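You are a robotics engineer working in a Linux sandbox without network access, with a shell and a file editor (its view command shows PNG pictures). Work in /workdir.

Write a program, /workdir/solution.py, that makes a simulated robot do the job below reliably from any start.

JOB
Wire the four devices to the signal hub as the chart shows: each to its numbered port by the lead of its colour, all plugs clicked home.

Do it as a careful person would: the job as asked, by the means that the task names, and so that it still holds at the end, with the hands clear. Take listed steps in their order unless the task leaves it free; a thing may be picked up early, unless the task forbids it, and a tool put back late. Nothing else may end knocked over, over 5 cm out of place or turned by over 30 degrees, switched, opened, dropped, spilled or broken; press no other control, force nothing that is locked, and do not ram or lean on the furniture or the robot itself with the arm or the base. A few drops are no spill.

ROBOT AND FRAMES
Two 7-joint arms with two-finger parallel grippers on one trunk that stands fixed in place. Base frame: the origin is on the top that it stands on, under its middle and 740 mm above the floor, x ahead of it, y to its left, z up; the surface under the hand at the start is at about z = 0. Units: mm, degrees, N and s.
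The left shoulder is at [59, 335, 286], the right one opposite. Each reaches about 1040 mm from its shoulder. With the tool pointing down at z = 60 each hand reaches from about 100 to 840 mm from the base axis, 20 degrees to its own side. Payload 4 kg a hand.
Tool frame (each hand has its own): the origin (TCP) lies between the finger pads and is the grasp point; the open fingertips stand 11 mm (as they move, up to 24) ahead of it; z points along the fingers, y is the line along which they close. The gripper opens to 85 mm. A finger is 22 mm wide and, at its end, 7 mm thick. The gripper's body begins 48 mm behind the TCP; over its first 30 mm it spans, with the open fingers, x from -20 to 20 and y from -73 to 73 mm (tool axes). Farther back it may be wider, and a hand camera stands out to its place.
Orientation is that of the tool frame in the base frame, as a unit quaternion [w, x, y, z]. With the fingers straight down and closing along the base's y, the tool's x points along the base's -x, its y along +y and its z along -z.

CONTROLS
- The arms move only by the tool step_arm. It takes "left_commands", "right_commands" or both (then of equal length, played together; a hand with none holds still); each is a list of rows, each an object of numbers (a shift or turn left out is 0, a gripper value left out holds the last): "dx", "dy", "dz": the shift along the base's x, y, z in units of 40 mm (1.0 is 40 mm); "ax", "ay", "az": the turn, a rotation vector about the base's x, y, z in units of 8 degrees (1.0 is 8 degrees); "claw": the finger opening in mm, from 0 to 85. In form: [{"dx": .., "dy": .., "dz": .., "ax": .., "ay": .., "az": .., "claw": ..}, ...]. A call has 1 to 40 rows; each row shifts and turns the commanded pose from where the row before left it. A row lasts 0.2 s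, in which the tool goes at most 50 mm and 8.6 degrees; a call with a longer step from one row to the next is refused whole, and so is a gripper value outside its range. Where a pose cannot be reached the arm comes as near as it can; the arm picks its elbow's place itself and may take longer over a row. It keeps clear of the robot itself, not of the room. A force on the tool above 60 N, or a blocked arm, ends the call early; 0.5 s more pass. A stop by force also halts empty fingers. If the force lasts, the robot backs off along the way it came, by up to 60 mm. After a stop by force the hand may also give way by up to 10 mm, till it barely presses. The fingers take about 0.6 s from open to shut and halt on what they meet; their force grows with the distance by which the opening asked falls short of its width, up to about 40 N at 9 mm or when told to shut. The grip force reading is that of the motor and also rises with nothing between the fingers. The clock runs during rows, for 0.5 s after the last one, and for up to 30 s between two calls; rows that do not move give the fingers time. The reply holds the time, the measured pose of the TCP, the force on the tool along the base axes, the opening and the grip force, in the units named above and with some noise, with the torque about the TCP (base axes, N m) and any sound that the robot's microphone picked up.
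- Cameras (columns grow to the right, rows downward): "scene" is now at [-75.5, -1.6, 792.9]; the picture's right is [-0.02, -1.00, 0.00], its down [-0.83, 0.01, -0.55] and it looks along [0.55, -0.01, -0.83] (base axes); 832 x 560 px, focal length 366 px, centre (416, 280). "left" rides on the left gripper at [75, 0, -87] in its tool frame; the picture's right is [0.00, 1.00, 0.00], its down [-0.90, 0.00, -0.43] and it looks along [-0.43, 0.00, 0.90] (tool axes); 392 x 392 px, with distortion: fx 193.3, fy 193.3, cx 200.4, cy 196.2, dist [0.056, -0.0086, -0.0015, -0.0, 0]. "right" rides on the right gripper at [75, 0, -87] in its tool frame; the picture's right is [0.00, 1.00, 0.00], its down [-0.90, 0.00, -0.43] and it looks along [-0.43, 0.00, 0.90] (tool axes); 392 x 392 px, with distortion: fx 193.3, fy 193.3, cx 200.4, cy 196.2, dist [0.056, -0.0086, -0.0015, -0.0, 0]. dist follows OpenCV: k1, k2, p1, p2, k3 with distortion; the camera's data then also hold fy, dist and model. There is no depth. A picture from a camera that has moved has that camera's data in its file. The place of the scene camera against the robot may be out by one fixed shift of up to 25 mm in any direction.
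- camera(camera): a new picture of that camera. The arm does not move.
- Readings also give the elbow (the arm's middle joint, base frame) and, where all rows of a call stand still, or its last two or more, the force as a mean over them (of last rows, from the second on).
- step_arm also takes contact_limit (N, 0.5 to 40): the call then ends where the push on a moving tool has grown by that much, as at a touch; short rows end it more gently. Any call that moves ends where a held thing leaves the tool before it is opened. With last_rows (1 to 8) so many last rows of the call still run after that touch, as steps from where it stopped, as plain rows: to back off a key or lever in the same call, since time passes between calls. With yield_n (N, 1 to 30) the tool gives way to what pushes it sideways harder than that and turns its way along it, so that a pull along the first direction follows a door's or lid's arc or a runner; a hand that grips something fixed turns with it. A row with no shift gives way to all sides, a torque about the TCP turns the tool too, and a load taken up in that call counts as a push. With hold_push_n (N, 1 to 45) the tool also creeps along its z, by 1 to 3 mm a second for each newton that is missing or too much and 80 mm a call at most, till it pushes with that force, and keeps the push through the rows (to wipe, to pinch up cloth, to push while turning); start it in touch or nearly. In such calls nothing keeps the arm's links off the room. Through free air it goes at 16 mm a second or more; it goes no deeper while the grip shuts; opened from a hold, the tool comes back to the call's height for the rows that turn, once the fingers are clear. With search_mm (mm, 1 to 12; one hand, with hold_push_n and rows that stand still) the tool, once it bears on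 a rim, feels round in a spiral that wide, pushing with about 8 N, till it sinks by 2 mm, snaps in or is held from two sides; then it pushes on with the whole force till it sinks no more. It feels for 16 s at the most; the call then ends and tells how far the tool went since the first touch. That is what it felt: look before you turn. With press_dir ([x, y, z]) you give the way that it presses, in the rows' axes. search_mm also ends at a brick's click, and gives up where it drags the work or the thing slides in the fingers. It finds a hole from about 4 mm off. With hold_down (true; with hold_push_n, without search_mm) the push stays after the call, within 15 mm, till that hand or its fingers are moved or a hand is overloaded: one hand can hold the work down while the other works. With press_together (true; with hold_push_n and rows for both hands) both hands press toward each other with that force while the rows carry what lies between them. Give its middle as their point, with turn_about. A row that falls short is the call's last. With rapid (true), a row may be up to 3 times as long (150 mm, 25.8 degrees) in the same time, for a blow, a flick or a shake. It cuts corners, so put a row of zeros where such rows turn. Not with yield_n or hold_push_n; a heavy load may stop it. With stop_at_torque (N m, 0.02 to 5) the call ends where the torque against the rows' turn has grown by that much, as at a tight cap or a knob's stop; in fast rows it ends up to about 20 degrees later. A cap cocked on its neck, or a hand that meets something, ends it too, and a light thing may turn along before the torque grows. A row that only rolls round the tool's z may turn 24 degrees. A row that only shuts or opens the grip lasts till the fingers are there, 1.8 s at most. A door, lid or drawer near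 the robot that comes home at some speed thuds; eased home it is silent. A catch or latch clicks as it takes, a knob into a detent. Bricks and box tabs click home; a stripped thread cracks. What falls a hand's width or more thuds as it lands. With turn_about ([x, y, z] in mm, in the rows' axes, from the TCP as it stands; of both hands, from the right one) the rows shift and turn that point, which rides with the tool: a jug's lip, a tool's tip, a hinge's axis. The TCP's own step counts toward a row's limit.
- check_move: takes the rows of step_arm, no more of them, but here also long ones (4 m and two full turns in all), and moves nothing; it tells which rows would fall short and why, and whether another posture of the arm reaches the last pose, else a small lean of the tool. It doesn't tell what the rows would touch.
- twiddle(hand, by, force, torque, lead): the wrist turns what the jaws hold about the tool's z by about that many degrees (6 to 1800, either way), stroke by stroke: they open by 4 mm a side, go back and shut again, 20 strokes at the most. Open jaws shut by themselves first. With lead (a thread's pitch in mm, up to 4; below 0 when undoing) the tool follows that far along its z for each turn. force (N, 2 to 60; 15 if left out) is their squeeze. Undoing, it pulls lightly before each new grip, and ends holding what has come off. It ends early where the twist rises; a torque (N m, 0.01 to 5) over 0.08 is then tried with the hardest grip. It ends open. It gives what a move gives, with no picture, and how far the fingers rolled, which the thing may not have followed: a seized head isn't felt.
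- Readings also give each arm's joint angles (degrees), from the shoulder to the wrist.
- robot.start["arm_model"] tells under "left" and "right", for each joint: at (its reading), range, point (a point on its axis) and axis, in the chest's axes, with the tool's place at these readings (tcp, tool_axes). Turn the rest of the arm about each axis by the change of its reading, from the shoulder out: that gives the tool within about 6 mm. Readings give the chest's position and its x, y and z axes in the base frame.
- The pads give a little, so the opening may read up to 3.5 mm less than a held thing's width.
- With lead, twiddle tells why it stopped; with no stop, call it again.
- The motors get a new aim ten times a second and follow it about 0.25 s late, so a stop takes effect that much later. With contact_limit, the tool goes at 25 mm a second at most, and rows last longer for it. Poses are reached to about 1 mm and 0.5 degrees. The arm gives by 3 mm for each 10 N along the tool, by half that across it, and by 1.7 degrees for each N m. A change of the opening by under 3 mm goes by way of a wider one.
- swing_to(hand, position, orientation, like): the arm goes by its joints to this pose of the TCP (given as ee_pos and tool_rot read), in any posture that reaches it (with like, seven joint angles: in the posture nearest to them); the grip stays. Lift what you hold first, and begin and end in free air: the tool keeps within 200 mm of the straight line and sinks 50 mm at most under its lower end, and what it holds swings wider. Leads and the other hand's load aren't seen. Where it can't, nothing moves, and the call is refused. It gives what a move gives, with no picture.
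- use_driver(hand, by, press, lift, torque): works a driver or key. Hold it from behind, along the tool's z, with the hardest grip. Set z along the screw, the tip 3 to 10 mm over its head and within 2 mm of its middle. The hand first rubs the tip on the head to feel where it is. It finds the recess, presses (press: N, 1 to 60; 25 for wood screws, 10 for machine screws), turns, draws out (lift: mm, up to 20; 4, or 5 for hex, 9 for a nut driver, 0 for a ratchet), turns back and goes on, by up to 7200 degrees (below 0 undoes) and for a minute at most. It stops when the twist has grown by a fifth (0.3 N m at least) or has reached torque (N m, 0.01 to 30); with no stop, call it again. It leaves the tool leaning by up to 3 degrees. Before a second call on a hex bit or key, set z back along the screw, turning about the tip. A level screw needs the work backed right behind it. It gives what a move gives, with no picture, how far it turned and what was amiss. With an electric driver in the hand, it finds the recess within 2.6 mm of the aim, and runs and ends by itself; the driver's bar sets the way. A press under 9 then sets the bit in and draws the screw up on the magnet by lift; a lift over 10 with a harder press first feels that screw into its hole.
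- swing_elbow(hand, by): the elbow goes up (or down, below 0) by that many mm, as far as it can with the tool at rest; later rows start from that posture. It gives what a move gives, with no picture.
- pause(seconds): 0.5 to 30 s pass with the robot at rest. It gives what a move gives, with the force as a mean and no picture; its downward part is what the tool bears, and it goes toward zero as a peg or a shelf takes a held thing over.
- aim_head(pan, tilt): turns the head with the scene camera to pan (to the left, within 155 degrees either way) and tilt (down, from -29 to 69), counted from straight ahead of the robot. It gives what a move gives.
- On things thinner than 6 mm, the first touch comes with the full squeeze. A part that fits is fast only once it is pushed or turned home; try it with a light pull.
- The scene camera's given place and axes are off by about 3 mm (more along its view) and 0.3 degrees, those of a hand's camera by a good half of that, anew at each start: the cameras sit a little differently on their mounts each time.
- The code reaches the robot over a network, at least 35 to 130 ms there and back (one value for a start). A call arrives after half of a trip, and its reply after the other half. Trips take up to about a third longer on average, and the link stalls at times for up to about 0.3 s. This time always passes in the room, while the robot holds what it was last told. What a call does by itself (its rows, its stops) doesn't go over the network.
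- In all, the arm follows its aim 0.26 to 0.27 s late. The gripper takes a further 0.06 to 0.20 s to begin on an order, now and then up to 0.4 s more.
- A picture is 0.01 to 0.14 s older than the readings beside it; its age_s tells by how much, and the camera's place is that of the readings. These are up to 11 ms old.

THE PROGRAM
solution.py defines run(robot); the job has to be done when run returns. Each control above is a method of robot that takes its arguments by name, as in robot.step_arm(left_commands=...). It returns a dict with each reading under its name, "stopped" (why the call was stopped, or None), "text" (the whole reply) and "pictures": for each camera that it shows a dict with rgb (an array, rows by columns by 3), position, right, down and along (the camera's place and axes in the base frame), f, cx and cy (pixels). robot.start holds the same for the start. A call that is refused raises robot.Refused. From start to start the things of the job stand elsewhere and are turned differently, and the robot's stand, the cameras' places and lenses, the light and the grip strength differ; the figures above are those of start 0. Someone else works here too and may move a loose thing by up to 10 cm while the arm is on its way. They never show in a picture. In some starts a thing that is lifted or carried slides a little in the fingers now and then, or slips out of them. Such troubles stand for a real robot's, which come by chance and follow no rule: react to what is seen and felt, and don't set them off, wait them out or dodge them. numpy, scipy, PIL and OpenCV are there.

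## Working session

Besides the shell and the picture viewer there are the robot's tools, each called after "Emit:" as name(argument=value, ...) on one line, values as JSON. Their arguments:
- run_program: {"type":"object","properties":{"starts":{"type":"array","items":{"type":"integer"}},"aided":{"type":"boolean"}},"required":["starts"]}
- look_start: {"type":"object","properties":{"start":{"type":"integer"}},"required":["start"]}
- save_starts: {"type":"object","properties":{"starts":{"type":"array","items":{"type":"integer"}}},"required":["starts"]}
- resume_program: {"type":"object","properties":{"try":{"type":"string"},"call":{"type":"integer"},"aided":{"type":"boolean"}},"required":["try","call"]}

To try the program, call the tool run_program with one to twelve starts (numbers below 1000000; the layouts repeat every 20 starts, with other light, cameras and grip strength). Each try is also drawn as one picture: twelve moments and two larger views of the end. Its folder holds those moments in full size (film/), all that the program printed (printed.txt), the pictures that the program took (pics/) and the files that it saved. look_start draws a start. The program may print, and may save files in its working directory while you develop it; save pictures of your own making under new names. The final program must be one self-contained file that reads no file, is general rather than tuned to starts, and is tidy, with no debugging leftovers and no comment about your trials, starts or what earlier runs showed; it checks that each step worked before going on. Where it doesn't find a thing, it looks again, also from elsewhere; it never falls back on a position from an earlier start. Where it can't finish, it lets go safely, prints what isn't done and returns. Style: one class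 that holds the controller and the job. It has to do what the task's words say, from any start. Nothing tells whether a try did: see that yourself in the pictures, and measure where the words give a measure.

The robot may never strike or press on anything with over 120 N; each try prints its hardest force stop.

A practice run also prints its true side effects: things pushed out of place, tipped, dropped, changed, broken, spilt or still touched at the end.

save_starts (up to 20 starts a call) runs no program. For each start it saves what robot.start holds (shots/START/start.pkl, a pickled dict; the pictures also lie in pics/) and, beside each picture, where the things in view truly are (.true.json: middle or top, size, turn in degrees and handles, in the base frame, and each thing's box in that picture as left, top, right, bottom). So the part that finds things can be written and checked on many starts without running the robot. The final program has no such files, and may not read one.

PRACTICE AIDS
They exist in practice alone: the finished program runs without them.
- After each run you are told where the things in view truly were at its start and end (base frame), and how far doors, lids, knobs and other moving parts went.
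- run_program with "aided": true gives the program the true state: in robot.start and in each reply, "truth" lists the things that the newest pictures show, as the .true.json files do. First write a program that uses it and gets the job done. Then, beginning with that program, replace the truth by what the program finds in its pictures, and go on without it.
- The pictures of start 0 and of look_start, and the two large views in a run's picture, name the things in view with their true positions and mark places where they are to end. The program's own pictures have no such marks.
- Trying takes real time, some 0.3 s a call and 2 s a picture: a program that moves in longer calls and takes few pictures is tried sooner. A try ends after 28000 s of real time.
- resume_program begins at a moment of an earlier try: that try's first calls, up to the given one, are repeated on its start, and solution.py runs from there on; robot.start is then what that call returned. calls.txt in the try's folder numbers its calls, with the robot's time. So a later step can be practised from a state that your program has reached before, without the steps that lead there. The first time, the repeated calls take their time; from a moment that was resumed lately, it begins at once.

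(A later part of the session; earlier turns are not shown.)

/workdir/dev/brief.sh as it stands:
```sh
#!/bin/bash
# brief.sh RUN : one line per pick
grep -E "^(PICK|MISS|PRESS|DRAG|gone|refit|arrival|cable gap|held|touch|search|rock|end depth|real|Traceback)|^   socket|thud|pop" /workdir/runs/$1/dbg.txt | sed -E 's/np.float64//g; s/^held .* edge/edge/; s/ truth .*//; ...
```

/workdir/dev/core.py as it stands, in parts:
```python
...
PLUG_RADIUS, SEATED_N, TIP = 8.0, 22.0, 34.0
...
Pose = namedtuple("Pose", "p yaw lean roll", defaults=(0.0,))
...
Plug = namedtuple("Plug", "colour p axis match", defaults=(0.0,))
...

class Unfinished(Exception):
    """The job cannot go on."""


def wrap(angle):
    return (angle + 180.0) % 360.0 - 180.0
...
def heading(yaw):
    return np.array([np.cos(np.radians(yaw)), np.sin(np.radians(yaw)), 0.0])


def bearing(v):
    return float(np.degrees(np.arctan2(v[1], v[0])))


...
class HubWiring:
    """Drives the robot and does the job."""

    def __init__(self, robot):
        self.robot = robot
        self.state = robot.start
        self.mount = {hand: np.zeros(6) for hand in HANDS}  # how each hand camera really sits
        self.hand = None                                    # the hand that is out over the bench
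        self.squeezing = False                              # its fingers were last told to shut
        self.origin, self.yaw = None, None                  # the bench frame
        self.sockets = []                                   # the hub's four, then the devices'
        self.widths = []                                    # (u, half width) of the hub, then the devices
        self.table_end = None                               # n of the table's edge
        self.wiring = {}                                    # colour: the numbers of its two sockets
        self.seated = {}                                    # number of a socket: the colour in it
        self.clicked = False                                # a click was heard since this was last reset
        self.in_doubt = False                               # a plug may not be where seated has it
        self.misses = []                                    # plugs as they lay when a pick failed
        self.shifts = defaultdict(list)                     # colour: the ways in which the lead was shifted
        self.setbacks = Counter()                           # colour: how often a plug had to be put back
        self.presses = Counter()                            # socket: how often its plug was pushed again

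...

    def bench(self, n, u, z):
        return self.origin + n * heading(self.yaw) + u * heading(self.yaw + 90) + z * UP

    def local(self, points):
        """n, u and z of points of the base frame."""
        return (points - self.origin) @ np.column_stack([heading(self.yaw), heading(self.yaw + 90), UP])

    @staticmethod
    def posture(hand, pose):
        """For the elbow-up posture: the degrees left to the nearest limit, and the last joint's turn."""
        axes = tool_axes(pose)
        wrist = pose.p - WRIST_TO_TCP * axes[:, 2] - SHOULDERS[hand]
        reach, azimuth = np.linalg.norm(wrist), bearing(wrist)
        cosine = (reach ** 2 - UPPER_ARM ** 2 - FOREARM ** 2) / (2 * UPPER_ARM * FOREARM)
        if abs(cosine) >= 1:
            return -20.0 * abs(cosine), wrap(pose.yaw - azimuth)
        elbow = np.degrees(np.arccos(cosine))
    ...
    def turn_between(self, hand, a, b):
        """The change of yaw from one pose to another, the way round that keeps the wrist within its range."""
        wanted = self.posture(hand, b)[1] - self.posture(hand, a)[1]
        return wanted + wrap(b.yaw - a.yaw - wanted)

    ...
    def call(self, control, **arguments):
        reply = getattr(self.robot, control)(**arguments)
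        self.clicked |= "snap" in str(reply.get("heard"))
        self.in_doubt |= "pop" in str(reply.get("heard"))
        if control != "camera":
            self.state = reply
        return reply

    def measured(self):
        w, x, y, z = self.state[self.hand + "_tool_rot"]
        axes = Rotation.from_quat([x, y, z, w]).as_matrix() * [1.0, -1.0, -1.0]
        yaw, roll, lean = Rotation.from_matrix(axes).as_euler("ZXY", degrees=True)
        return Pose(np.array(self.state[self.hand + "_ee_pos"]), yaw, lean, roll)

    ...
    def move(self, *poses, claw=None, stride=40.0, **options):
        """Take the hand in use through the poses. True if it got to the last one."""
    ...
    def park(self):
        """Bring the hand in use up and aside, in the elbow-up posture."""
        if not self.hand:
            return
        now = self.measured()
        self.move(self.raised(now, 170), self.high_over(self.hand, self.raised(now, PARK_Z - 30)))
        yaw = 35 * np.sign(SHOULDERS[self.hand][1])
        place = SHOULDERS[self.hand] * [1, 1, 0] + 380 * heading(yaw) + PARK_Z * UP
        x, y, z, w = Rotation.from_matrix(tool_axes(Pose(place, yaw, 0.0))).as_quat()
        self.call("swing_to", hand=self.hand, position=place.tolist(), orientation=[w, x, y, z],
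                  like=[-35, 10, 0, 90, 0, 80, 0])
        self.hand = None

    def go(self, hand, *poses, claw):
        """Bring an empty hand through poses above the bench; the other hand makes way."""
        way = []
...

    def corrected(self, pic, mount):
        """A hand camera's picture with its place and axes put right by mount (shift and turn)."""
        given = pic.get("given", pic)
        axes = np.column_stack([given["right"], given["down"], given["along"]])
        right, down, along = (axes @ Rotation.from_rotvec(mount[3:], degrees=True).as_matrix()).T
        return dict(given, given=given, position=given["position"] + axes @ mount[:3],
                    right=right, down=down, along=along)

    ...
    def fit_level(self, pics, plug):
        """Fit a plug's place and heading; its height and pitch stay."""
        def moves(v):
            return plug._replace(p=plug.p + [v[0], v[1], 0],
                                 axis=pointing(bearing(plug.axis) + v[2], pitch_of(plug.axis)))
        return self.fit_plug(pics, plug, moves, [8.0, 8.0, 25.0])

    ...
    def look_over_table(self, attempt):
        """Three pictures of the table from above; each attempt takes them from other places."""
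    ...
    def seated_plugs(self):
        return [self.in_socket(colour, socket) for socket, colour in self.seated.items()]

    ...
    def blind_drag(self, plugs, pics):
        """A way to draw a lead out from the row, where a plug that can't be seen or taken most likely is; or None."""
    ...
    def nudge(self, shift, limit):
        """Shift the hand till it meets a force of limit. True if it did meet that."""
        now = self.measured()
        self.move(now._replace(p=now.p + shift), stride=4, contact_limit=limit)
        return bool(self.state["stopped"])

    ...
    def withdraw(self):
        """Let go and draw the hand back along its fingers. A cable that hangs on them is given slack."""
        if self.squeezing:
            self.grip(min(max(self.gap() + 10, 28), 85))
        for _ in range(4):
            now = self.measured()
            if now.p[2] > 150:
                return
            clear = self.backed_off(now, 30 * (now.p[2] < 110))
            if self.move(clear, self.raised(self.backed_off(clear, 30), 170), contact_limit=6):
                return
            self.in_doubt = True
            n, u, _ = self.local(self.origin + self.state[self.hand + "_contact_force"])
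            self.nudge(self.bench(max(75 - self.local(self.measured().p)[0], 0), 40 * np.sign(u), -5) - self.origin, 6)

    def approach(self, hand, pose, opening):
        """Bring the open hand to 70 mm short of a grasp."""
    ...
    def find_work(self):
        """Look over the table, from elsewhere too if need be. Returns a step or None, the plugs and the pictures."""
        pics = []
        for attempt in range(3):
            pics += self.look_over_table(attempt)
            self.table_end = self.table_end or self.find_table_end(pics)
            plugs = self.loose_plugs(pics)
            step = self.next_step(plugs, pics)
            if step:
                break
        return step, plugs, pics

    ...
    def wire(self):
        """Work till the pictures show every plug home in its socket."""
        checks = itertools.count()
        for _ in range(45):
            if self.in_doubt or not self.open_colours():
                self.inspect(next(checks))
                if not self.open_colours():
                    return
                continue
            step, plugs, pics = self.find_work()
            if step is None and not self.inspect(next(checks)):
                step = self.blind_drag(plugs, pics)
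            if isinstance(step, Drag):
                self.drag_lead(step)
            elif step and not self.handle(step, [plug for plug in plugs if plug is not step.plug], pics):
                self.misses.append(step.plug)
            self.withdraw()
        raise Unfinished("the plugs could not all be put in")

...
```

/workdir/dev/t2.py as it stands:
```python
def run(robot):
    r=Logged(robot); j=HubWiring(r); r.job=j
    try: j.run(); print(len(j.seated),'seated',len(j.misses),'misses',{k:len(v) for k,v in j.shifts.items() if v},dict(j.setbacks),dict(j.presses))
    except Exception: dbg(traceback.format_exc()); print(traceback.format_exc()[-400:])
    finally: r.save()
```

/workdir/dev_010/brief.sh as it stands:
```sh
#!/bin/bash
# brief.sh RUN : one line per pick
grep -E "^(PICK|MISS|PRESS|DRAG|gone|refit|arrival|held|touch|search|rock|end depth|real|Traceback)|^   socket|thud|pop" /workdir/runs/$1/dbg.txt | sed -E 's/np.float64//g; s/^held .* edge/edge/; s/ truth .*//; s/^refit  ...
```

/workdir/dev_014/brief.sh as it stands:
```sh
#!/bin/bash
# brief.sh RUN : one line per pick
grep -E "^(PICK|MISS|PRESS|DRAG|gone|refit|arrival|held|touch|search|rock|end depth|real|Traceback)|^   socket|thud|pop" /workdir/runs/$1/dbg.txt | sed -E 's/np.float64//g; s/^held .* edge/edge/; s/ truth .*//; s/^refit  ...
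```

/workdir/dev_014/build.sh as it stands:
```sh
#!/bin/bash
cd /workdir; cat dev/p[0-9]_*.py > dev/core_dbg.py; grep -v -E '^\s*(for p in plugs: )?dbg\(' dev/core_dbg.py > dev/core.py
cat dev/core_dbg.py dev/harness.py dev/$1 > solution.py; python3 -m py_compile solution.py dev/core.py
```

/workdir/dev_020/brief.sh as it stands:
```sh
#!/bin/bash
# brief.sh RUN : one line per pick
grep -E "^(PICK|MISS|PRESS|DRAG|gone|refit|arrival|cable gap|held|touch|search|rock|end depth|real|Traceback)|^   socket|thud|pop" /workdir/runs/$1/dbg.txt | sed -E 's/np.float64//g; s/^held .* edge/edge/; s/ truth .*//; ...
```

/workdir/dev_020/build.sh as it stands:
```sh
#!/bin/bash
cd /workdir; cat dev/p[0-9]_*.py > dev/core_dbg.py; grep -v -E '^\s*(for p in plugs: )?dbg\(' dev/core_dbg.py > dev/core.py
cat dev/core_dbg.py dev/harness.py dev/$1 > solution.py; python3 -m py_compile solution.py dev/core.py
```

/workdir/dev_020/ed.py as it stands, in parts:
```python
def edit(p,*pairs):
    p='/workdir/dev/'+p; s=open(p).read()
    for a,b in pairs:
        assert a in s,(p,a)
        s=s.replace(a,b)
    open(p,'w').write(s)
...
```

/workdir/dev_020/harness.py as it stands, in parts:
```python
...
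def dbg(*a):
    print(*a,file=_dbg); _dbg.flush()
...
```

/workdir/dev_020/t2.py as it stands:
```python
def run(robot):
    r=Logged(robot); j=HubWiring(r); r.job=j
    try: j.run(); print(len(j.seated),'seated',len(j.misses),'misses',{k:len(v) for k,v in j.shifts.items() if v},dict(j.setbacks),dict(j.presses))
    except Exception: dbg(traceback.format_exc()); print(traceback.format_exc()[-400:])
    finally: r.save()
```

Emit:
resume_program(try="022_start41509", call=56)

```text
start 41509: the program ran to its end; ended at 728 s after 252 calls; force stops 0; side effects: none; picture: runs/025_start41509/film.png
truly, at the start (base frame, mm): yellow lead middle [485.0, -197.0, 3.0]; yellow plug middle [465.0, -69.0, 8.0], turned -180.0 degrees; yellow plug middle [507.0, -70.0, 8.0], turned 180.0 degrees; green lead middle [448.0, -304.0, 4.0]; green plug middle [446.0, -172.0, 8.0], turned -9.0 degrees; green plug middle [496.0, -185.0, 8.0], turned -15.0 degrees; blue lead middle [645.0, 117.0, 0.0]; blue plug middle [568.0, 14.0, 8.0], turned 152.0 degrees; blue plug middle [605.0, -6.0, 8.0], turned 152.0 degrees; red lead middle [533.0, 26.0, 3.0]; red plug middle [548.0, -80.0, 8.0], turned 165.0 degrees; red plug middle [588.0, -90.0, 8.0], turned -15.0 degrees; wiring chart middle [168.0, -20.0, 133.0], turned 89.0 degrees
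truly, at the end (base frame, mm): yellow lead middle [538.0, -227.0, 24.0]; yellow plug middle [415.0, -280.0, 45.0], turned -89.0 degrees; yellow plug middle [415.0, -167.0, 45.0], turned 96.0 degrees; green lead middle [505.0, -237.0, 33.0]; green plug middle [415.0, -400.0, 45.0], turned -99.0 degrees; green plug middle [415.0, -78.0, 45.0], turned 90.0 degrees; blue lead middle [530.0, -17.0, 26.0]; blue plug middle [415.0, 80.0, 46.0], turned -79.0 degrees; blue plug middle [415.0, -122.0, 45.0], turned 51.0 degrees; red lead middle [479.0, 110.0, 29.0]; red plug middle [415.0, 195.0, 45.0], turned 93.0 degrees; red plug middle [415.0, -33.0, 46.0], turned -78.0 degrees
8 seated 1 misses {'green': 2, 'yellow': 2} {} {7: 1}
```

```bash
cd /workdir/dev; ./brief.sh 024_start41509 | cut -c1-330; echo;  ./brief.sh 025_start41509 | cut -c1-330; grep -A16 "PRESS blue" ../runs/024_start41509/dbg.txt | cut -c1-170; grep -A3 "slip free" ../runs/02[45]*/dbg.txt | cut -c1-200
```

```text
s0 0.5 {4: -4.25, 5: 0.75}
PRESS blue 4|arrival 1.0|s0 0.5 {5: 0.5}
PICK blue [117. 181. 8.] to 4 [ 22. 180. 45.] 4.9 left 20 0 32|refit 0.92 [-0. -0.4 0. ] 0 None|arrival 1.5|edge 2.0|touch 9.6|end 14.8 True
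PICK yellow [106. 22. 8.] to None [173. -45. 8.] 4.9 right 20 0 32|refit 0.91 [-0.5 0.2 0. ] 0 None|arrival 1.6
PICK green [ 93. -91. 8.] to None [117. -66. 8.] 5.9 right 20 0 32|refit 0.91 [-0.5 -0.9 0. ] 0 None|arrival 1.7
PICK yellow [66. 15. 8.] to 6 [ 22. -180. 45.] 9.2 right 20 -7 32|refit 0.91 [-0.7 0.5 0. ] 0 None|arrival 1.0|edge 1.25|touch 8.3|end 13.8 True
PICK green [ 45. -79. 8.] to 7 [ 22. -299. 45.] 4.6 right 20 -7 32.5|refit 0.91 [-0.4 -0.6 0. ] 0 None|arrival 2.1|edge 0.25|touch 0.5|search 13.0|end 13.0 True
PICK blue [205. 78. 8.] to 1 [ 22. -22. 45.] 4.1 left 14 0 32|refit 0.92 [-0.2 -0.5 0. ] 0 None|arrival 4.5|MISS
PICK green [ 132. -135. 8.] to 2 [22. 22. 45.] 5.9 right 20 0 32|refit 0.91 [-0.3 -0.5 0. ] 0 None|arrival 1.9|edge 0.0|touch 8.1|end 16.4 True
PICK yellow [127. -64. 8.] to 0 [ 22. -67. 45.] 3.5 right 20 0 32|refit 0.83 [0.5 1.7 0. ] 0 None|arrival 1.6|edge -1.5|touch 8.6|end 13.8 True
s0 0.5 {0: 1.0, 2: -1.0, 4: 0.25, 5: 0.75, 6: 1.0, 7: -0.75}
PRESS green 7|arrival 1.3
PRESS green 2|arrival 2.4|s0 0.5 {0: 1.0, 2: 0.25, 4: -0.5, 5: 0.5, 6: 1.0, 7: -1.0}
PICK blue [205. 78. 8.] to 1 [ 22. -22. 45.] 8.0 left 14 0 32|refit 0.93 [-0.3 -0.5 0. ] 0 None|arrival 2.7|edge 2.0|touch 9.3|end 14.7 True
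PICK red [ 12. 128. 8.] to None [54. 85. 8.] 10.8 left 5 -7 40.0|refit 0.86 [ 1.9 -0.7 1.8] -5 None|arrival 3.1
PICK red [48. 93. 8.] to 3 [22. 67. 45.] 5.0 left 20 7 25|refit 0.91 [ 0.1 -0.9 0. ] 0 None|arrival 1.9|edge 0.0|touch 1.2|search 13.1|end 13.1 True
s0 0.5 {0: 1.75, 1: 0.5, 2: 0.5, 3: 1.5, 4: 0.5, 5: 1.25, 6: 1.25, 7: -0.25}
real 1069 cpu 70|

PICK blue [170. 130. 8.] to 4 [ 22. 180. 45.] 4.7 left 20 0 32|refit 0.84 [-1.6 -2.7 0. ] 0 None|arrival 1.5|edge 4.5|touch 7.3|rock 4 False|rock 4 True|end 14.5 True
PICK yellow [106. 22. 8.] to None [173. -45. 8.] 4.9 right 20 0 32|refit 0.9 [-0.5 -0.2 0. ] 0 None|arrival 1.9
PICK red [151. 74. 13.] to 3 [22. 67. 45.] 5.2 right 14 0 32|refit 0.87 [0.1 0.2 0.1] -14 None|arrival 1.4|edge 4.0|touch 3.6|search 11.4|rock 4 True|end 14.8 True
PICK green [ 45. -78. 8.] to 7 [ 22. -299. 45.] 7.9 right 20 -7 25|refit 0.9 [-0.5 -0.6 0. ] 0 None|arrival 11.1|MISS
PICK green [ 93. -91. 8.] to None [ 93. -151. 8.] 6.1 right 20 0 25|refit 0.91 [-0.5 -0.8 0. ] 0 None|arrival 2.3
PICK blue [207. 87. 8.] to 1 [ 22. -22. 45.] 8.7 left 14 0 32|refit 0.92 [ 0.2 -0.2 0. ] 0 None|arrival 1.5|edge 2.75|touch 8.8|end 14.3 True
PICK green [ 107. -137. 8.] to None [ 82. -162. 8.] 11.3 right 20 0 32|refit 0.89 [0.1 0.1 0. ] 0 None|arrival 1.7
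PICK green [ 40. -134. 8.] to 7 [ 22. -299. 45.] 4.8 right 27 0 32.5|refit 0.79 [ 0.8 -0.6 0. ] 0 None|arrival 1.9|edge -0.25|touch 7.3|end 12.8 True
DRAG yellow right [ 95. -67. 24.] 108 0 [210. -67. 49.] 11.9|arrival 1.6|cable gap 3.6
PICK yellow [ 61. -28. 8.] to 6 [ 22. -180. 45.] 10.0 right 20 -7 32|refit 0.91 [-0.7 0.6 0. ] 0 None|arrival 0.6|edge 2.75|touch 8.1|end 13.7 True
PICK green [ 116. -152. 8.] to 2 [22. 22. 45.] 0.1 right 20 0 32|refit 0.9 [-0.1 0. 0. ] 0 None|arrival 2.3|edge -0.5|touch 1.2|search 13.5|end 13.5 True
PICK yellow [199. -45. 8.] to 0 [ 22. -67. 45.] 0.0 right 20 0 32|refit 0.9 [-0.1 -0.5 0. ] 0 None|arrival 0.5|edge 1.25|touch 8.1|end 13.7 True
s0 0.5 {0: 0.75, 1: -0.5, 2: 0.0, 3: 0.5, 4: -0.5, 5: 0.75, 6: 1.0, 7: -1.0}
PRESS green 7|arrival 1.1|s0 0.5 {0: 0.75, 1: -0.25, 2: 0.5, 3: 0.75, 4: -0.25, 5: 0.75, 6: 1.25, 7: -0.75}
real 1033 cpu 96|
PRESS blue 4 2 (np.float64(0.0), 'right', Pose(p=array([432.1,  80.1,  59.1]), yaw=-0.05709211354262323, lean=20, roll=0), 32)
  #7 t227 step_ r go/approach/press_in/inspect p[57, 181, 125] q[30, 60, -24, 50, 7, 87, -48] F[-0.6, 0.5, -0.4] g45.9  
  #8 t228 step_ r grasp/press_in/inspect p[41, 179, 85] q[30, 60, -24, 58, 7, 80, -48] F[-0.2, -0.3, 1.1] g32.1  
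  #9 t230 step_ r grasp/press_in/inspect p[31, 180, 60] q[30, 61, -24, 62, 7, 75, -48] F[0.0, 0.2, -1.1] g32.1  
arrival 1.0
  #10 t231 step_ r grip/grasp/press_in/inspect p[32, 180, 60] q[30, 61, -24, 61, 7, 75, -48] F[0.6, -2.0, 0.2] g15.6  
  #11 t234 step_ r nudge/press_in/inspect p[62, 179, 58] q[30, 64, -23, 54, 7, 79, -46] F[1.1, 0.5, 0.1] g15.6  
  #12 t238 step_ r nudge/put_down/press_in/inspect p[124, 180, 58] q[31, 72, -22, 33, 8, 92, -41] F[1.1, -0.8, 0.2] g15.6  
  #13 t240 step_ r nudge/put_down/press_in/inspect p[124, 179, 29] q[30, 74, -21, 34, 8, 89, -41] F[0.3, 0.2, 0.4] g15.6  
  #14 t241 step_ r grip/withdraw/press_in/inspect p[124, 179, 30] q[30, 74, -21, 34, 8, 89, -41] F[0.0, 0.3, 0.0] g28.6  
  #15 t249 step_ r withdraw/press_in/inspect p[142, 178, 170] q[34, 76, -22, 2, 9, 118, -40] F[-0.5, -0.7, -0.8] g28.6  
  #16 t253 step_ r go/check_sockets/inspect p[1, 232, 254] q[42, 41, -24, 59, 15, 82, -43] F[0.2, -0.4, 0.2] g85.4  
  [pic 3] #17 check_sockets/inspect 
  #18 t256 step_ r go/check_sockets/inspect p[2, -8, 250] q[14, 19, -25, 97, 9, 66, -22] F[-0.5, -0.4, 0.6] g85.4  
  [pic 4] #19 check_sockets/inspect 
  #20 t259 step_ r go/check_sockets/inspect p[4, -243, 254] q[-13, 9, -12, 107, 2, 64, 20] F[-0.2, -0.1, 0.2] g85.4  
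  [pic 5] #21 check_sockets/inspect 
../runs/025_start41509/dbg.txt:slip free
../runs/025_start41509/dbg.txt-  #14 t158 step_ l slip_free/handle p[195, 174, 29] q[4, 62, -26, 67, 4, 59, -78] F[-0.6, -0.1, 0.2] g16.1  
../runs/025_start41509/dbg.txt-  #15 t170 step_ l handle p[60, 180, 65] q[8, 56, -36, 79, 19, 70, -44] F[0.2, 0.2, -1.1] g16.1  
../runs/025_start41509/dbg.txt-  [pic 4] #16 check_hold/handle 
```

```bash
cd /workdir/dev; ./build.sh t2.py; cp -r /workdir/dev /workdir/dev_025; awk 'length>118{print FILENAME":"FNR": "length": "$0}' core.py | cut -c1-190; python3 - <<'E'
import ast,re,collections
s=open('core.py').read(); t=ast.parse(s)
names=collections.Counter(re.findall(r'[A-Za-z_]\w*',s))
for n in ast.walk(t):
    if isinstance(n,(ast.FunctionDef,ast.ClassDef)) and names[n.name]<2: print('unused def',n.name)
    if isinstance(n,ast.FunctionDef):
        used={x.id for x in ast.walk(n) if isinstance(x,ast.Name) and isinstance(x.ctx,ast.Load)}
        st={x.id for x in ast.walk(n) if isinstance(x,ast.Name) and isinstance(x.ctx,ast.Store)}|{a.arg for a in n.args.args}
        un=st-used-{'_'}
        if un: print(n.name,'unused',un)
for n in t.body:
    if isinstance(n,ast.Assign):
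        for x in ast.walk(n.targets[0]):
            if isinstance(x,ast.Name) and names[x.id]<2: print('unused const',x.id)
    if isinstance(n,(ast.Import,ast.ImportFrom)):
        for a in n.names:
            if names[a.asname or a.name]<2: print('unused import',a.name)
print(len(s.splitlines()))
print([n.name for n in ast.walk(t) if isinstance(n,ast.FunctionDef) and not ast.get_docstring(n)])
E
```

```text
core.py:762: 119:             low = self.fit_level(pics, Plug(low.colour, np.append(low.p[:2], PLUG_RADIUS), heading(bearing(low.axis))))
core.py:1011: 120:                 total = cost + extra + 0.7 * (hand != self.hand) + 10 * (abs(self.turn_between(hand, pose, home)) > 180)
core.py:1209: 121:         on_table = Counter(plug.colour for plug in plugs + self.seated_plugs() if self.local(plug.p)[0] < self.table_end)
core.py:1271: 119:             self.nudge(self.bench(max(75 - self.local(self.measured().p)[0], 0), 40 * np.sign(u), -5) - self.origin, 6)
unused def HubWiring
unused def __init__
corrected unused {'self'}
withdraw unused {'n'}
1463
['wrap', 'unit', 'heading', 'bearing', 'disc', 'pointing', 'pitch_of', '__init__', 'bench', 'call', 'measured', 'gap', 'send', 'grip', 'raised', 'backed_off', 'picture', 'find_hub', 'fit_free', 'swept_clearance', 'in_socket', 'seated_plugs', 'in_tool', 'in_base', 'u_of', 'misses_of', 'holding', 'open_colours', 'run', 'misfit', 'detail', 'patch', 'masked', 'drawn', 'misfit', 'slopes', 'moves', 'moves', 'moves', 'profile', 'at_least', 'cover']
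```

```bash
cd /workdir/dev; python3 - <<'E'
from ed import *
edit('p0_head.py',('''class Unfinished(Exception):
    """The job cannot go on."""


''',''),
('''    """Drives the robot and does the job."""
''','''    """Drives the robot and does the job.

    It finds the sockets and reads the chart. Then it looks over the table again and again, each time
    to plug one end in or to lay a lead so that it can be taken, till all plugs are seen to be home.
    """
'''),
('''# socket: how often its plug was pushed again''','''# socket: how often its plug stood out'''))
for f in ('p2_survey.py','p3_chart.py','p6_job.py'): edit(f,('Unfinished','RuntimeError'))
edit('p2_survey.py',('''    def corrected(self, pic, mount):''','''    @staticmethod
    def corrected(pic, mount):'''))
edit('p1_motion.py',('''        self.call("swing_to", hand=self.hand, position=place.tolist(), orientation=[w, x, y, z],
                  like=[-35, 10, 0, 90, 0, 80, 0])
''','''        try:
            self.call("swing_to", hand=self.hand, position=place.tolist(), orientation=[w, x, y, z],
                      like=[-35, 10, 0, 90, 0, 80, 0])
        except self.robot.Refused:
            self.move(Pose(place, yaw, 0.0))
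'''))
edit('p4_plugs.py',('''            low = self.fit_level(pics, Plug(low.colour, np.append(low.p[:2], PLUG_RADIUS), heading(bearing(low.axis))))
''','''            flat = Plug(low.colour, np.append(low.p[:2], PLUG_RADIUS), heading(bearing(low.axis)))
            low = self.fit_level(pics, flat)
'''))
edit('p5_plan.py',('''                total = cost + extra + 0.7 * (hand != self.hand) + 10 * (abs(self.turn_between(hand, pose, home)) > 180)
''','''                long_way_round = abs(self.turn_between(hand, pose, home)) > 180
                total = cost + extra + 0.7 * (hand != self.hand) + 10 * long_way_round
'''),
('''        on_table = Counter(plug.colour for plug in plugs + self.seated_plugs() if self.local(plug.p)[0] < self.table_end)
''','''        on_table = Counter(plug.colour for plug in plugs + self.seated_plugs()
                           if self.local(plug.p)[0] < self.table_end)
'''))
edit('p6_job.py',('''            n, u, _ = self.local(self.origin + self.state[self.hand + "_contact_force"])
            dbg('snag', np.round([n, u, _], 1))
            self.nudge(self.bench(max(75 - self.local(self.measured().p)[0], 0), 40 * np.sign(u), -5) - self.origin, 6)
''','''            pull = heading(self.yaw + 90) @ self.state[self.hand + "_contact_force"]
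            outward = max(75 - self.local(self.measured().p)[0], 0)
            dbg('snag', self.state[self.hand + "_contact_force"])
            self.nudge(self.bench(outward, 40 * np.sign(pull), -5) - self.origin, 6)
'''),
('''            pics += self.look_over_table(attempt)
''','''            pics += self.look_over_table(attempt) or self.look_over_table(attempt + 1)
            if not pics:
                raise RuntimeError("the hands could not get a view of the table")
'''),
('''        checks = itertools.count()
''','''        checks, idle = itertools.count(), 0
'''),
('''                step = self.blind_drag(plugs, pics)
            if isinstance''','''                step = self.blind_drag(plugs, pics)
            idle = 0 if step else idle + 1
            if idle > 4:
                break
            if isinstance'''))
E
./build.sh t2.py; sed -n '/def wire/,$p' core.py
```

```text
    def wire(self):
        """Work till the pictures show every plug home in its socket."""
        checks, idle = itertools.count(), 0
        for _ in range(45):
            if self.in_doubt or not self.open_colours():
                self.inspect(next(checks))
                if not self.open_colours():
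                    return
                continue
            step, plugs, pics = self.find_work()
            if step is None and not self.inspect(next(checks)):
                step = self.blind_drag(plugs, pics)
            idle = 0 if step else idle + 1
            if idle > 4:
                break
            if isinstance(step, Drag):
                self.drag_lead(step)
            elif step and not self.handle(step, [plug for plug in plugs if plug is not step.plug], pics):
                self.misses.append(step.plug)
            self.withdraw()
        raise RuntimeError("the plugs could not all be put in")

    def clear_hands(self):
        """Put down whatever the hand holds, and park it."""
        if self.hand and self.origin is not None:
            self.put_down()
            self.withdraw()
        self.park()

    def run(self):
        try:
            for self.hand in HANDS:
                self.park()
            self.spot_row()
            self.find_hub()
            self.read_chart(self.survey())
            self.wire()
            print("All four devices are wired as the chart shows.")
        except (RuntimeError, self.robot.Refused) as trouble:
            print(f"Not done: {trouble}. Leads not yet wired: {', '.join(self.open_colours() or HUES)}.")
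        self.clear_hands()
```

Emit:
run_program(starts=[60000,60101,60202,60303,60404,60506,60610,60711,60812,60913,61015,61119])

```text
start 60000: the program ran to its end; ended at 477 s after 221 calls; force stops 0; side effects: none; picture: runs/026_start60000/film.png
truly, at the start (base frame, mm): yellow lead middle [624.0, -31.0, 3.0]; yellow plug middle [496.0, -15.0, 8.0], turned -107.0 degrees; yellow plug middle [508.0, 25.0, 8.0], turned -107.0 degrees; green lead middle [672.0, -103.0, 3.0]; green plug middle [543.0, -103.0, 8.0], turned 81.0 degrees; green plug middle [549.0, -62.0, 8.0], turned 81.0 degrees; blue lead middle [393.0, 236.0, 3.0]; blue plug middle [464.0, 128.0, 8.0], turned 43.0 degrees; blue plug middle [495.0, 157.0, 8.0], turned 42.0 degrees; red lead middle [334.0, 130.0, 3.0]; red plug middle [391.0, 14.0, 8.0], turned -144.0 degrees; red plug middle [425.0, 38.0, 8.0], turned 35.0 degrees; wiring chart middle [257.0, -221.0, 133.0], turned 128.0 degrees
truly, at the end (base frame, mm): yellow lead middle [610.0, -61.0, 24.0]; yellow plug middle [562.0, -187.0, 46.0], turned -60.0 degrees; yellow plug middle [482.0, -108.0, 45.0], turned 128.0 degrees; green lead middle [595.0, -96.0, 24.0]; green plug middle [647.0, -272.0, 45.0], turned 123.0 degrees; green plug middle [419.0, -44.0, 46.0], turned 146.0 degrees; blue lead middle [461.0, 78.0, 25.0]; blue plug middle [308.0, 67.0, 46.0], turned -38.0 degrees; blue plug middle [451.0, -76.0, 46.0], turned 128.0 degrees; red lead middle [386.0, 147.0, 25.0]; red plug middle [226.0, 148.0, 45.0], turned -42.0 degrees; red plug middle [387.0, -12.0, 46.0], turned 126.0 degrees
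All four devices are wired as the chart shows.
8 seated 0 misses {'blue': 1} {} {}

start 60101: the program ran to its end; ended at 462 s after 212 calls; force stops 0; side effects: none; picture: runs/026_start60101/film.png
truly, at the start (base frame, mm): yellow lead middle [567.0, -317.0, 3.0]; yellow plug middle [545.0, -190.0, 8.0], turned -180.0 degrees; yellow plug middle [587.0, -189.0, 8.0], turned -179.0 degrees; green lead middle [495.0, -332.0, 3.0]; green plug middle [454.0, -209.0, 8.0], turned 9.0 degrees; green plug middle [496.0, -202.0, 8.0], turned 9.0 degrees; blue lead middle [525.0, 141.0, 6.0]; blue plug middle [537.0, 19.0, 9.0], turned 35.0 degrees; blue plug middle [574.0, 23.0, 8.0], turned -156.0 degrees; red lead middle [530.0, 114.0, 4.0]; red plug middle [456.0, 10.0, 8.0], turned 158.0 degrees; red plug middle [498.0, -14.0, 8.0], turned 155.0 degrees; wiring chart middle [159.0, -32.0, 133.0], turned 89.0 degrees
truly, at the end (base frame, mm): yellow lead middle [539.0, -226.0, 23.0]; yellow plug middle [415.0, -280.0, 45.0], turned 86.0 degrees; yellow plug middle [415.0, -167.0, 45.0], turned 89.0 degrees; green lead middle [503.0, -237.0, 26.0]; green plug middle [415.0, -400.0, 45.0], turned -89.0 degrees; green plug middle [415.0, -77.0, 45.0], turned -92.0 degrees; blue lead middle [529.0, -19.0, 21.0]; blue plug middle [415.0, 80.0, 45.0], turned -93.0 degrees; blue plug middle [415.0, -122.0, 45.0], turned -90.0 degrees; red lead middle [526.0, 81.0, 24.0]; red plug middle [415.0, 195.0, 45.0], turned 91.0 degrees; red plug middle [415.0, -32.0, 45.0], turned 91.0 degrees
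All four devices are wired as the chart shows.
8 seated 0 misses {'yellow': 1} {} {}

start 60202: the program ran to its end; ended at 455 s after 211 calls; force stops 0; side effects: none; picture: runs/026_start60202/film.png
truly, at the start (base frame, mm): yellow lead middle [486.0, -191.0, 2.0]; yellow plug middle [515.0, -65.0, 8.0], turned -22.0 degrees; yellow plug middle [554.0, -81.0, 8.0], turned -22.0 degrees; green lead middle [283.0, -139.0, 3.0]; green plug middle [394.0, -70.0, 8.0], turned -73.0 degrees; green plug middle [406.0, -110.0, 8.0], turned -73.0 degrees; blue lead middle [688.0, 82.0, 5.0]; blue plug middle [597.0, -10.0, 8.0], turned 141.0 degrees; blue plug middle [635.0, -37.0, 8.0], turned 147.0 degrees; red lead middle [637.0, 64.0, 8.0]; red plug middle [507.0, 44.0, 8.0], turned 95.0 degrees; red plug middle [527.0, 20.0, 9.0], turned 108.0 degrees; wiring chart middle [249.0, 208.0, 133.0], turned 54.0 degrees
truly, at the end (base frame, mm): yellow lead middle [433.0, -116.0, 25.0]; yellow plug middle [307.0, -67.0, 45.0], turned 46.0 degrees; yellow plug middle [387.0, 13.0, 46.0], turned 51.0 degrees; green lead middle [398.0, -100.0, 25.0]; green plug middle [450.0, 76.0, 46.0], turned 56.0 degrees; blue lead middle [582.0, 52.0, 23.0]; blue plug middle [562.0, 187.0, 45.0], turned 42.0 degrees; blue plug middle [419.0, 44.0, 46.0], turned -123.0 degrees; red lead middle [617.0, 96.0, 26.0]; red plug middle [643.0, 268.0, 46.0], turned -124.0 degrees; red plug middle [482.0, 108.0, 46.0], turned -124.0 degrees
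All four devices are wired as the chart shows.
8 seated 0 misses {} {} {6: 1}

start 60303: the program ran to its end; ended at 446 s after 198 calls; force stops 0; side effects: none; picture: runs/026_start60303/film.png
truly, at the start (base frame, mm): yellow lead middle [379.0, -297.0, 3.0]; yellow plug middle [415.0, -173.0, 8.0], turned -25.0 degrees; yellow plug middle [453.0, -191.0, 8.0], turned -25.0 degrees; green lead middle [390.0, -49.0, 3.0]; green plug middle [508.0, 5.0, 8.0], turned -78.0 degrees; green plug middle [517.0, -36.0, 8.0], turned -78.0 degrees; blue lead middle [722.0, 58.0, 3.0]; blue plug middle [598.0, 22.0, 8.0], turned -65.0 degrees; blue plug middle [616.0, -16.0, 8.0], turned 116.0 degrees; red lead middle [703.0, 202.0, 3.0]; red plug middle [578.0, 170.0, 8.0], turned 114.0 degrees; red plug middle [595.0, 131.0, 8.0], turned -67.0 degrees; wiring chart middle [236.0, 170.0, 133.0], turned 36.0 degrees
truly, at the end (base frame, mm): yellow lead middle [432.0, -118.0, 27.0]; yellow plug middle [307.0, -67.0, 45.0], turned 45.0 degrees; yellow plug middle [387.0, 13.0, 45.0], turned 46.0 degrees; green lead middle [399.0, -101.0, 25.0]; green plug middle [450.0, 76.0, 46.0], turned 55.0 degrees; blue lead middle [572.0, 34.0, 24.0]; blue plug middle [562.0, 187.0, 45.0], turned 16.0 degrees; blue plug middle [419.0, 44.0, 46.0], turned 4.0 degrees; red lead middle [644.0, 112.0, 24.0]; red plug middle [643.0, 269.0, 45.0], turned 43.0 degrees; red plug middle [482.0, 108.0, 46.0], turned 41.0 degrees
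All four devices are wired as the chart shows.
8 seated 0 misses {} {} {}

start 60404: the program ran to its end; ended at 467 s after 217 calls; force stops 0; side effects: none; picture: runs/026_start60404/film.png
truly, at the start (base frame, mm): yellow lead middle [484.0, -13.0, 7.0]; yellow plug middle [382.0, 66.0, 8.0], turned 40.0 degrees; yellow plug middle [414.0, 93.0, 8.0], turned -139.0 degrees; green lead middle [629.0, -20.0, 3.0]; green plug middle [502.0, 6.0, 8.0], turned 69.0 degrees; green plug middle [517.0, 45.0, 8.0], turned 69.0 degrees; blue lead middle [426.0, 247.0, 3.0]; blue plug middle [453.0, 121.0, 8.0], turned -159.0 degrees; blue plug middle [492.0, 136.0, 8.0], turned -159.0 degrees; red lead middle [342.0, 289.0, 3.0]; red plug middle [368.0, 163.0, 8.0], turned -159.0 degrees; red plug middle [407.0, 178.0, 8.0], turned 21.0 degrees; wiring chart middle [274.0, -233.0, 133.0], turned 124.0 degrees
truly, at the end (base frame, mm): yellow lead middle [536.0, 13.0, 25.0]; yellow plug middle [491.0, -117.0, 45.0], turned -44.0 degrees; yellow plug middle [412.0, -38.0, 45.0], turned 134.0 degrees; green lead middle [508.0, -41.0, 30.0]; green plug middle [348.0, 26.0, 45.0], turned -52.0 degrees; green plug middle [576.0, -202.0, 45.0], turned -25.0 degrees; blue lead middle [390.0, 147.0, 23.0]; blue plug middle [237.0, 137.0, 45.0], turned 130.0 degrees; blue plug middle [380.0, -6.0, 45.0], turned -74.0 degrees; red lead middle [315.0, 217.0, 24.0]; red plug middle [156.0, 219.0, 45.0], turned -11.0 degrees; red plug middle [316.0, 58.0, 45.0], turned 136.0 degrees
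All four devices are wired as the chart shows.
8 seated 0 misses {'yellow': 1} {} {}

start 60506: the program ran to its end; ended at 482 s after 223 calls; force stops 0; side effects: none; picture: runs/026_start60506/film.png
truly, at the start (base frame, mm): yellow lead middle [514.0, -138.0, 4.0]; yellow plug middle [460.0, -18.0, 8.0], turned -171.0 degrees; yellow plug middle [502.0, -14.0, 8.0], turned 6.0 degrees; green lead middle [548.0, -211.0, 3.0]; green plug middle [512.0, -87.0, 8.0], turned -173.0 degrees; green plug middle [553.0, -82.0, 8.0], turned 7.0 degrees; blue lead middle [647.0, 236.0, 0.0]; blue plug middle [571.0, 132.0, 8.0], turned 153.0 degrees; blue plug middle [608.0, 113.0, 8.0], turned 153.0 degrees; red lead middle [519.0, 202.0, 3.0]; red plug middle [481.0, 78.0, 8.0], turned 172.0 degrees; red plug middle [522.0, 72.0, 8.0], turned -8.0 degrees; wiring chart middle [174.0, 24.0, 133.0], turned 92.0 degrees
truly, at the end (base frame, mm): yellow lead middle [537.0, -114.0, 23.0]; yellow plug middle [415.0, -180.0, 45.0], turned -89.0 degrees; yellow plug middle [415.0, -68.0, 45.0], turned -92.0 degrees; green lead middle [500.0, -141.0, 27.0]; green plug middle [415.0, -300.0, 45.0], turned 89.0 degrees; green plug middle [415.0, 22.0, 45.0], turned 99.0 degrees; blue lead middle [529.0, 82.0, 24.0]; blue plug middle [415.0, 180.0, 45.0], turned 90.0 degrees; blue plug middle [415.0, -22.0, 46.0], turned 84.0 degrees; red lead middle [526.0, 182.0, 25.0]; red plug middle [415.0, 295.0, 46.0], turned 80.0 degrees; red plug middle [415.0, 68.0, 45.0], turned 83.0 degrees
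All four devices are wired as the chart shows.
8 seated 0 misses {'yellow': 1} {} {}

start 60610: the program ran to its end; ended at 508 s after 232 calls; force stops 0; side effects: none; picture: runs/026_start60610/film.png
truly, at the start (base frame, mm): yellow lead middle [515.0, -137.0, 3.0]; yellow plug middle [474.0, -12.0, 8.0], turned 175.0 degrees; yellow plug middle [515.0, -16.0, 8.0], turned 175.0 degrees; green lead middle [502.0, -299.0, 3.0]; green plug middle [456.0, -179.0, 8.0], turned 12.0 degrees; green plug middle [497.0, -170.0, 8.0], turned -163.0 degrees; blue lead middle [624.0, 230.0, 3.0]; blue plug middle [570.0, 113.0, 8.0], turned 165.0 degrees; blue plug middle [610.0, 102.0, 8.0], turned 165.0 degrees; red lead middle [548.0, 222.0, 3.0]; red plug middle [463.0, 125.0, 8.0], turned 148.0 degrees; red plug middle [498.0, 103.0, 8.0], turned -32.0 degrees; wiring chart middle [202.0, 0.0, 133.0], turned 87.0 degrees
truly, at the end (base frame, mm): yellow lead middle [537.0, -112.0, 23.0]; yellow plug middle [415.0, -180.0, 45.0], turned -161.0 degrees; yellow plug middle [415.0, -68.0, 45.0], turned 94.0 degrees; green lead middle [504.0, -137.0, 32.0]; green plug middle [415.0, -300.0, 46.0], turned -138.0 degrees; green plug middle [415.0, 22.0, 45.0], turned 114.0 degrees; blue lead middle [530.0, 81.0, 23.0]; blue plug middle [415.0, 180.0, 46.0], turned 86.0 degrees; blue plug middle [415.0, -22.0, 45.0], turned 86.0 degrees; red lead middle [526.0, 182.0, 24.0]; red plug middle [414.0, 295.0, 45.0], turned -85.0 degrees; red plug middle [415.0, 68.0, 46.0], turned 65.0 degrees
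All four devices are wired as the chart shows.
8 seated 0 misses {'yellow': 2} {} {}

start 60711: the program ran to its end; ended at 555 s after 248 calls; force stops 0; side effects: none; picture: runs/026_start60711/film.png
truly, at the start (base frame, mm): yellow lead middle [590.0, -298.0, 3.0]; yellow plug middle [540.0, -179.0, 8.0], turned -166.0 degrees; yellow plug middle [580.0, -169.0, 8.0], turned -166.0 degrees; green lead middle [431.0, -280.0, 3.0]; green plug middle [445.0, -149.0, 8.0], turned -27.0 degrees; green plug middle [482.0, -168.0, 8.0], turned -27.0 degrees; blue lead middle [549.0, 145.0, 3.0]; blue plug middle [543.0, 14.0, 8.0], turned 14.0 degrees; blue plug middle [584.0, 25.0, 8.0], turned 14.0 degrees; red lead middle [486.0, 260.0, 3.0]; red plug middle [476.0, 132.0, 8.0], turned -175.0 degrees; red plug middle [518.0, 135.0, 8.0], turned 5.0 degrees; wiring chart middle [169.0, -36.0, 133.0], turned 87.0 degrees
truly, at the end (base frame, mm): yellow lead middle [538.0, -121.0, 23.0]; yellow plug middle [415.0, -180.0, 45.0], turned -93.0 degrees; yellow plug middle [415.0, -68.0, 45.0], turned 89.0 degrees; green lead middle [504.0, -139.0, 31.0]; green plug middle [415.0, -300.0, 45.0], turned 83.0 degrees; green plug middle [415.0, 22.0, 46.0], turned 130.0 degrees; blue lead middle [529.0, 75.0, 23.0]; blue plug middle [415.0, 180.0, 46.0], turned -74.0 degrees; blue plug middle [415.0, -22.0, 45.0], turned -90.0 degrees; red lead middle [521.0, 180.0, 26.0]; red plug middle [415.0, 295.0, 45.0], turned -88.0 degrees; red plug middle [415.0, 68.0, 46.0], turned -20.0 degrees
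All four devices are wired as the chart shows.
8 seated 0 misses {'green': 1, 'red': 1, 'yellow': 1} {} {}

start 60812: the program ran to its end; ended at 455 s after 207 calls; force stops 0; side effects: none; picture: runs/026_start60812/film.png
truly, at the start (base frame, mm): yellow lead middle [635.0, -37.0, 3.0]; yellow plug middle [535.0, 46.0, 8.0], turned -139.0 degrees; yellow plug middle [567.0, 73.0, 8.0], turned -139.0 degrees; green lead middle [554.0, -88.0, 3.0]; green plug middle [441.0, -25.0, 8.0], turned 52.0 degrees; green plug middle [467.0, 8.0, 8.0], turned 52.0 degrees; blue lead middle [348.0, 305.0, 3.0]; blue plug middle [399.0, 185.0, 8.0], turned 36.0 degrees; blue plug middle [436.0, 212.0, 8.0], turned -145.0 degrees; red lead middle [373.0, 196.0, 4.0]; red plug middle [452.0, 83.0, 8.0], turned 42.0 degrees; red plug middle [479.0, 134.0, 8.0], turned 44.0 degrees; wiring chart middle [286.0, -237.0, 133.0], turned 140.0 degrees
truly, at the end (base frame, mm): yellow lead middle [540.0, 9.0, 23.0]; yellow plug middle [491.0, -117.0, 45.0], turned -37.0 degrees; yellow plug middle [412.0, -38.0, 45.0], turned 136.0 degrees; green lead middle [524.0, -25.0, 24.0]; green plug middle [576.0, -201.0, 46.0], turned -50.0 degrees; green plug middle [348.0, 26.0, 45.0], turned -65.0 degrees; blue lead middle [376.0, 156.0, 25.0]; blue plug middle [237.0, 138.0, 45.0], turned 138.0 degrees; blue plug middle [380.0, -5.0, 45.0], turned 134.0 degrees; red lead middle [328.0, 192.0, 25.0]; red plug middle [156.0, 219.0, 45.0], turned -42.0 degrees; red plug middle [316.0, 58.0, 45.0], turned -44.0 degrees
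All four devices are wired as the chart shows.
8 seated 0 misses {'red': 1} {} {}

start 60913: the program ran to its end; ended at 644 s after 293 calls; force stops 0; side effects: none; picture: runs/026_start60913/film.png
truly, at the start (base frame, mm): yellow lead middle [598.0, -9.0, 3.0]; yellow plug middle [497.0, 71.0, 8.0], turned -138.0 degrees; yellow plug middle [528.0, 99.0, 8.0], turned -138.0 degrees; green lead middle [465.0, -48.0, 3.0]; green plug middle [388.0, 58.0, 8.0], turned 23.0 degrees; green plug middle [427.0, 74.0, 8.0], turned 23.0 degrees; blue lead middle [258.0, 253.0, 5.0]; blue plug middle [379.0, 198.0, 8.0], turned 72.0 degrees; blue plug middle [382.0, 242.0, 8.0], turned 72.0 degrees; red lead middle [222.0, 234.0, 4.0]; red plug middle [300.0, 132.0, 8.0], turned 47.0 degrees; red plug middle [329.0, 159.0, 8.0], turned 54.0 degrees; wiring chart middle [254.0, -205.0, 133.0], turned 127.0 degrees
truly, at the end (base frame, mm): yellow lead middle [541.0, 9.0, 24.0]; yellow plug middle [491.0, -117.0, 45.0], turned -166.0 degrees; yellow plug middle [412.0, -38.0, 45.0], turned 141.0 degrees; green lead middle [523.0, -25.0, 25.0]; green plug middle [576.0, -202.0, 45.0], turned -52.0 degrees; green plug middle [348.0, 26.0, 46.0], turned -55.0 degrees; blue lead middle [388.0, 147.0, 31.0]; blue plug middle [380.0, -5.0, 46.0], turned 134.0 degrees; blue plug middle [237.0, 137.0, 45.0], turned 134.0 degrees; red lead middle [315.0, 211.0, 24.0]; red plug middle [156.0, 219.0, 45.0], turned -49.0 degrees; red plug middle [316.0, 58.0, 45.0], turned -36.0 degrees
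All four devices are wired as the chart shows.
8 seated 0 misses {'blue': 4} {} {4: 1, 1: 1}

start 61015: the program ran to its end; ended at 524 s after 248 calls; force stops 0; side effects: none; picture: runs/026_start61015/film.png
truly, at the start (base frame, mm): yellow lead middle [638.0, -274.0, 1.0]; yellow plug middle [571.0, -164.0, 8.0], turned 23.0 degrees; yellow plug middle [610.0, -147.0, 8.0], turned 23.0 degrees; green lead middle [494.0, -247.0, 3.0]; green plug middle [467.0, -120.0, 8.0], turned 3.0 degrees; green plug middle [509.0, -118.0, 8.0], turned 3.0 degrees; blue lead middle [600.0, 170.0, 3.0]; blue plug middle [581.0, 42.0, 8.0], turned 1.0 degrees; blue plug middle [623.0, 43.0, 8.0], turned 0.0 degrees; red lead middle [529.0, 145.0, 3.0]; red plug middle [490.0, 23.0, 8.0], turned 172.0 degrees; red plug middle [531.0, 16.0, 8.0], turned -9.0 degrees; wiring chart middle [173.0, 39.0, 133.0], turned 85.0 degrees
truly, at the end (base frame, mm): yellow lead middle [539.0, -226.0, 25.0]; yellow plug middle [415.0, -280.0, 46.0], turned 95.0 degrees; yellow plug middle [415.0, -167.0, 46.0], turned 97.0 degrees; green lead middle [503.0, -239.0, 25.0]; green plug middle [415.0, -400.0, 46.0], turned -96.0 degrees; green plug middle [415.0, -78.0, 45.0], turned 87.0 degrees; blue lead middle [530.0, -22.0, 25.0]; blue plug middle [415.0, 80.0, 45.0], turned -88.0 degrees; blue plug middle [415.0, -122.0, 46.0], turned -82.0 degrees; red lead middle [526.0, 83.0, 24.0]; red plug middle [415.0, 195.0, 45.0], turned 88.0 degrees; red plug middle [415.0, -32.0, 45.0], turned 87.0 degrees
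All four devices are wired as the chart shows.
8 seated 0 misses {'blue': 1} {} {6: 1, 5: 1}

start 61119: the program ran to its end; ended at 467 s after 224 calls; force stops 0; side effects: none; picture: runs/026_start61119/film.png
truly, at the start (base frame, mm): yellow lead middle [559.0, -30.0, 3.0]; yellow plug middle [505.0, 87.0, 8.0], turned -166.0 degrees; yellow plug middle [546.0, 98.0, 8.0], turned -166.0 degrees; green lead middle [548.0, -154.0, 3.0]; green plug middle [478.0, -46.0, 8.0], turned 25.0 degrees; green plug middle [515.0, -29.0, 8.0], turned 18.0 degrees; blue lead middle [639.0, 296.0, 1.0]; blue plug middle [559.0, 195.0, 8.0], turned 151.0 degrees; blue plug middle [596.0, 174.0, 8.0], turned 151.0 degrees; red lead middle [502.0, 337.0, 3.0]; red plug middle [449.0, 220.0, 8.0], turned 165.0 degrees; red plug middle [489.0, 209.0, 8.0], turned -15.0 degrees; wiring chart middle [163.0, -19.0, 133.0], turned 91.0 degrees
truly, at the end (base frame, mm): yellow lead middle [539.0, -25.0, 24.0]; yellow plug middle [415.0, -80.0, 46.0], turned -107.0 degrees; yellow plug middle [415.0, 32.0, 45.0], turned 89.0 degrees; green lead middle [502.0, -39.0, 24.0]; green plug middle [415.0, -200.0, 45.0], turned -94.0 degrees; green plug middle [415.0, 122.0, 46.0], turned 127.0 degrees; blue lead middle [530.0, 180.0, 24.0]; blue plug middle [415.0, 280.0, 45.0], turned 88.0 degrees; blue plug middle [415.0, 78.0, 46.0], turned 85.0 degrees; red lead middle [526.0, 281.0, 24.0]; red plug middle [415.0, 395.0, 45.0], turned -82.0 degrees; red plug middle [415.0, 168.0, 45.0], turned 93.0 degrees
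All four devices are wired as the chart shows.
8 seated 0 misses {'yellow': 1} {} {}
```

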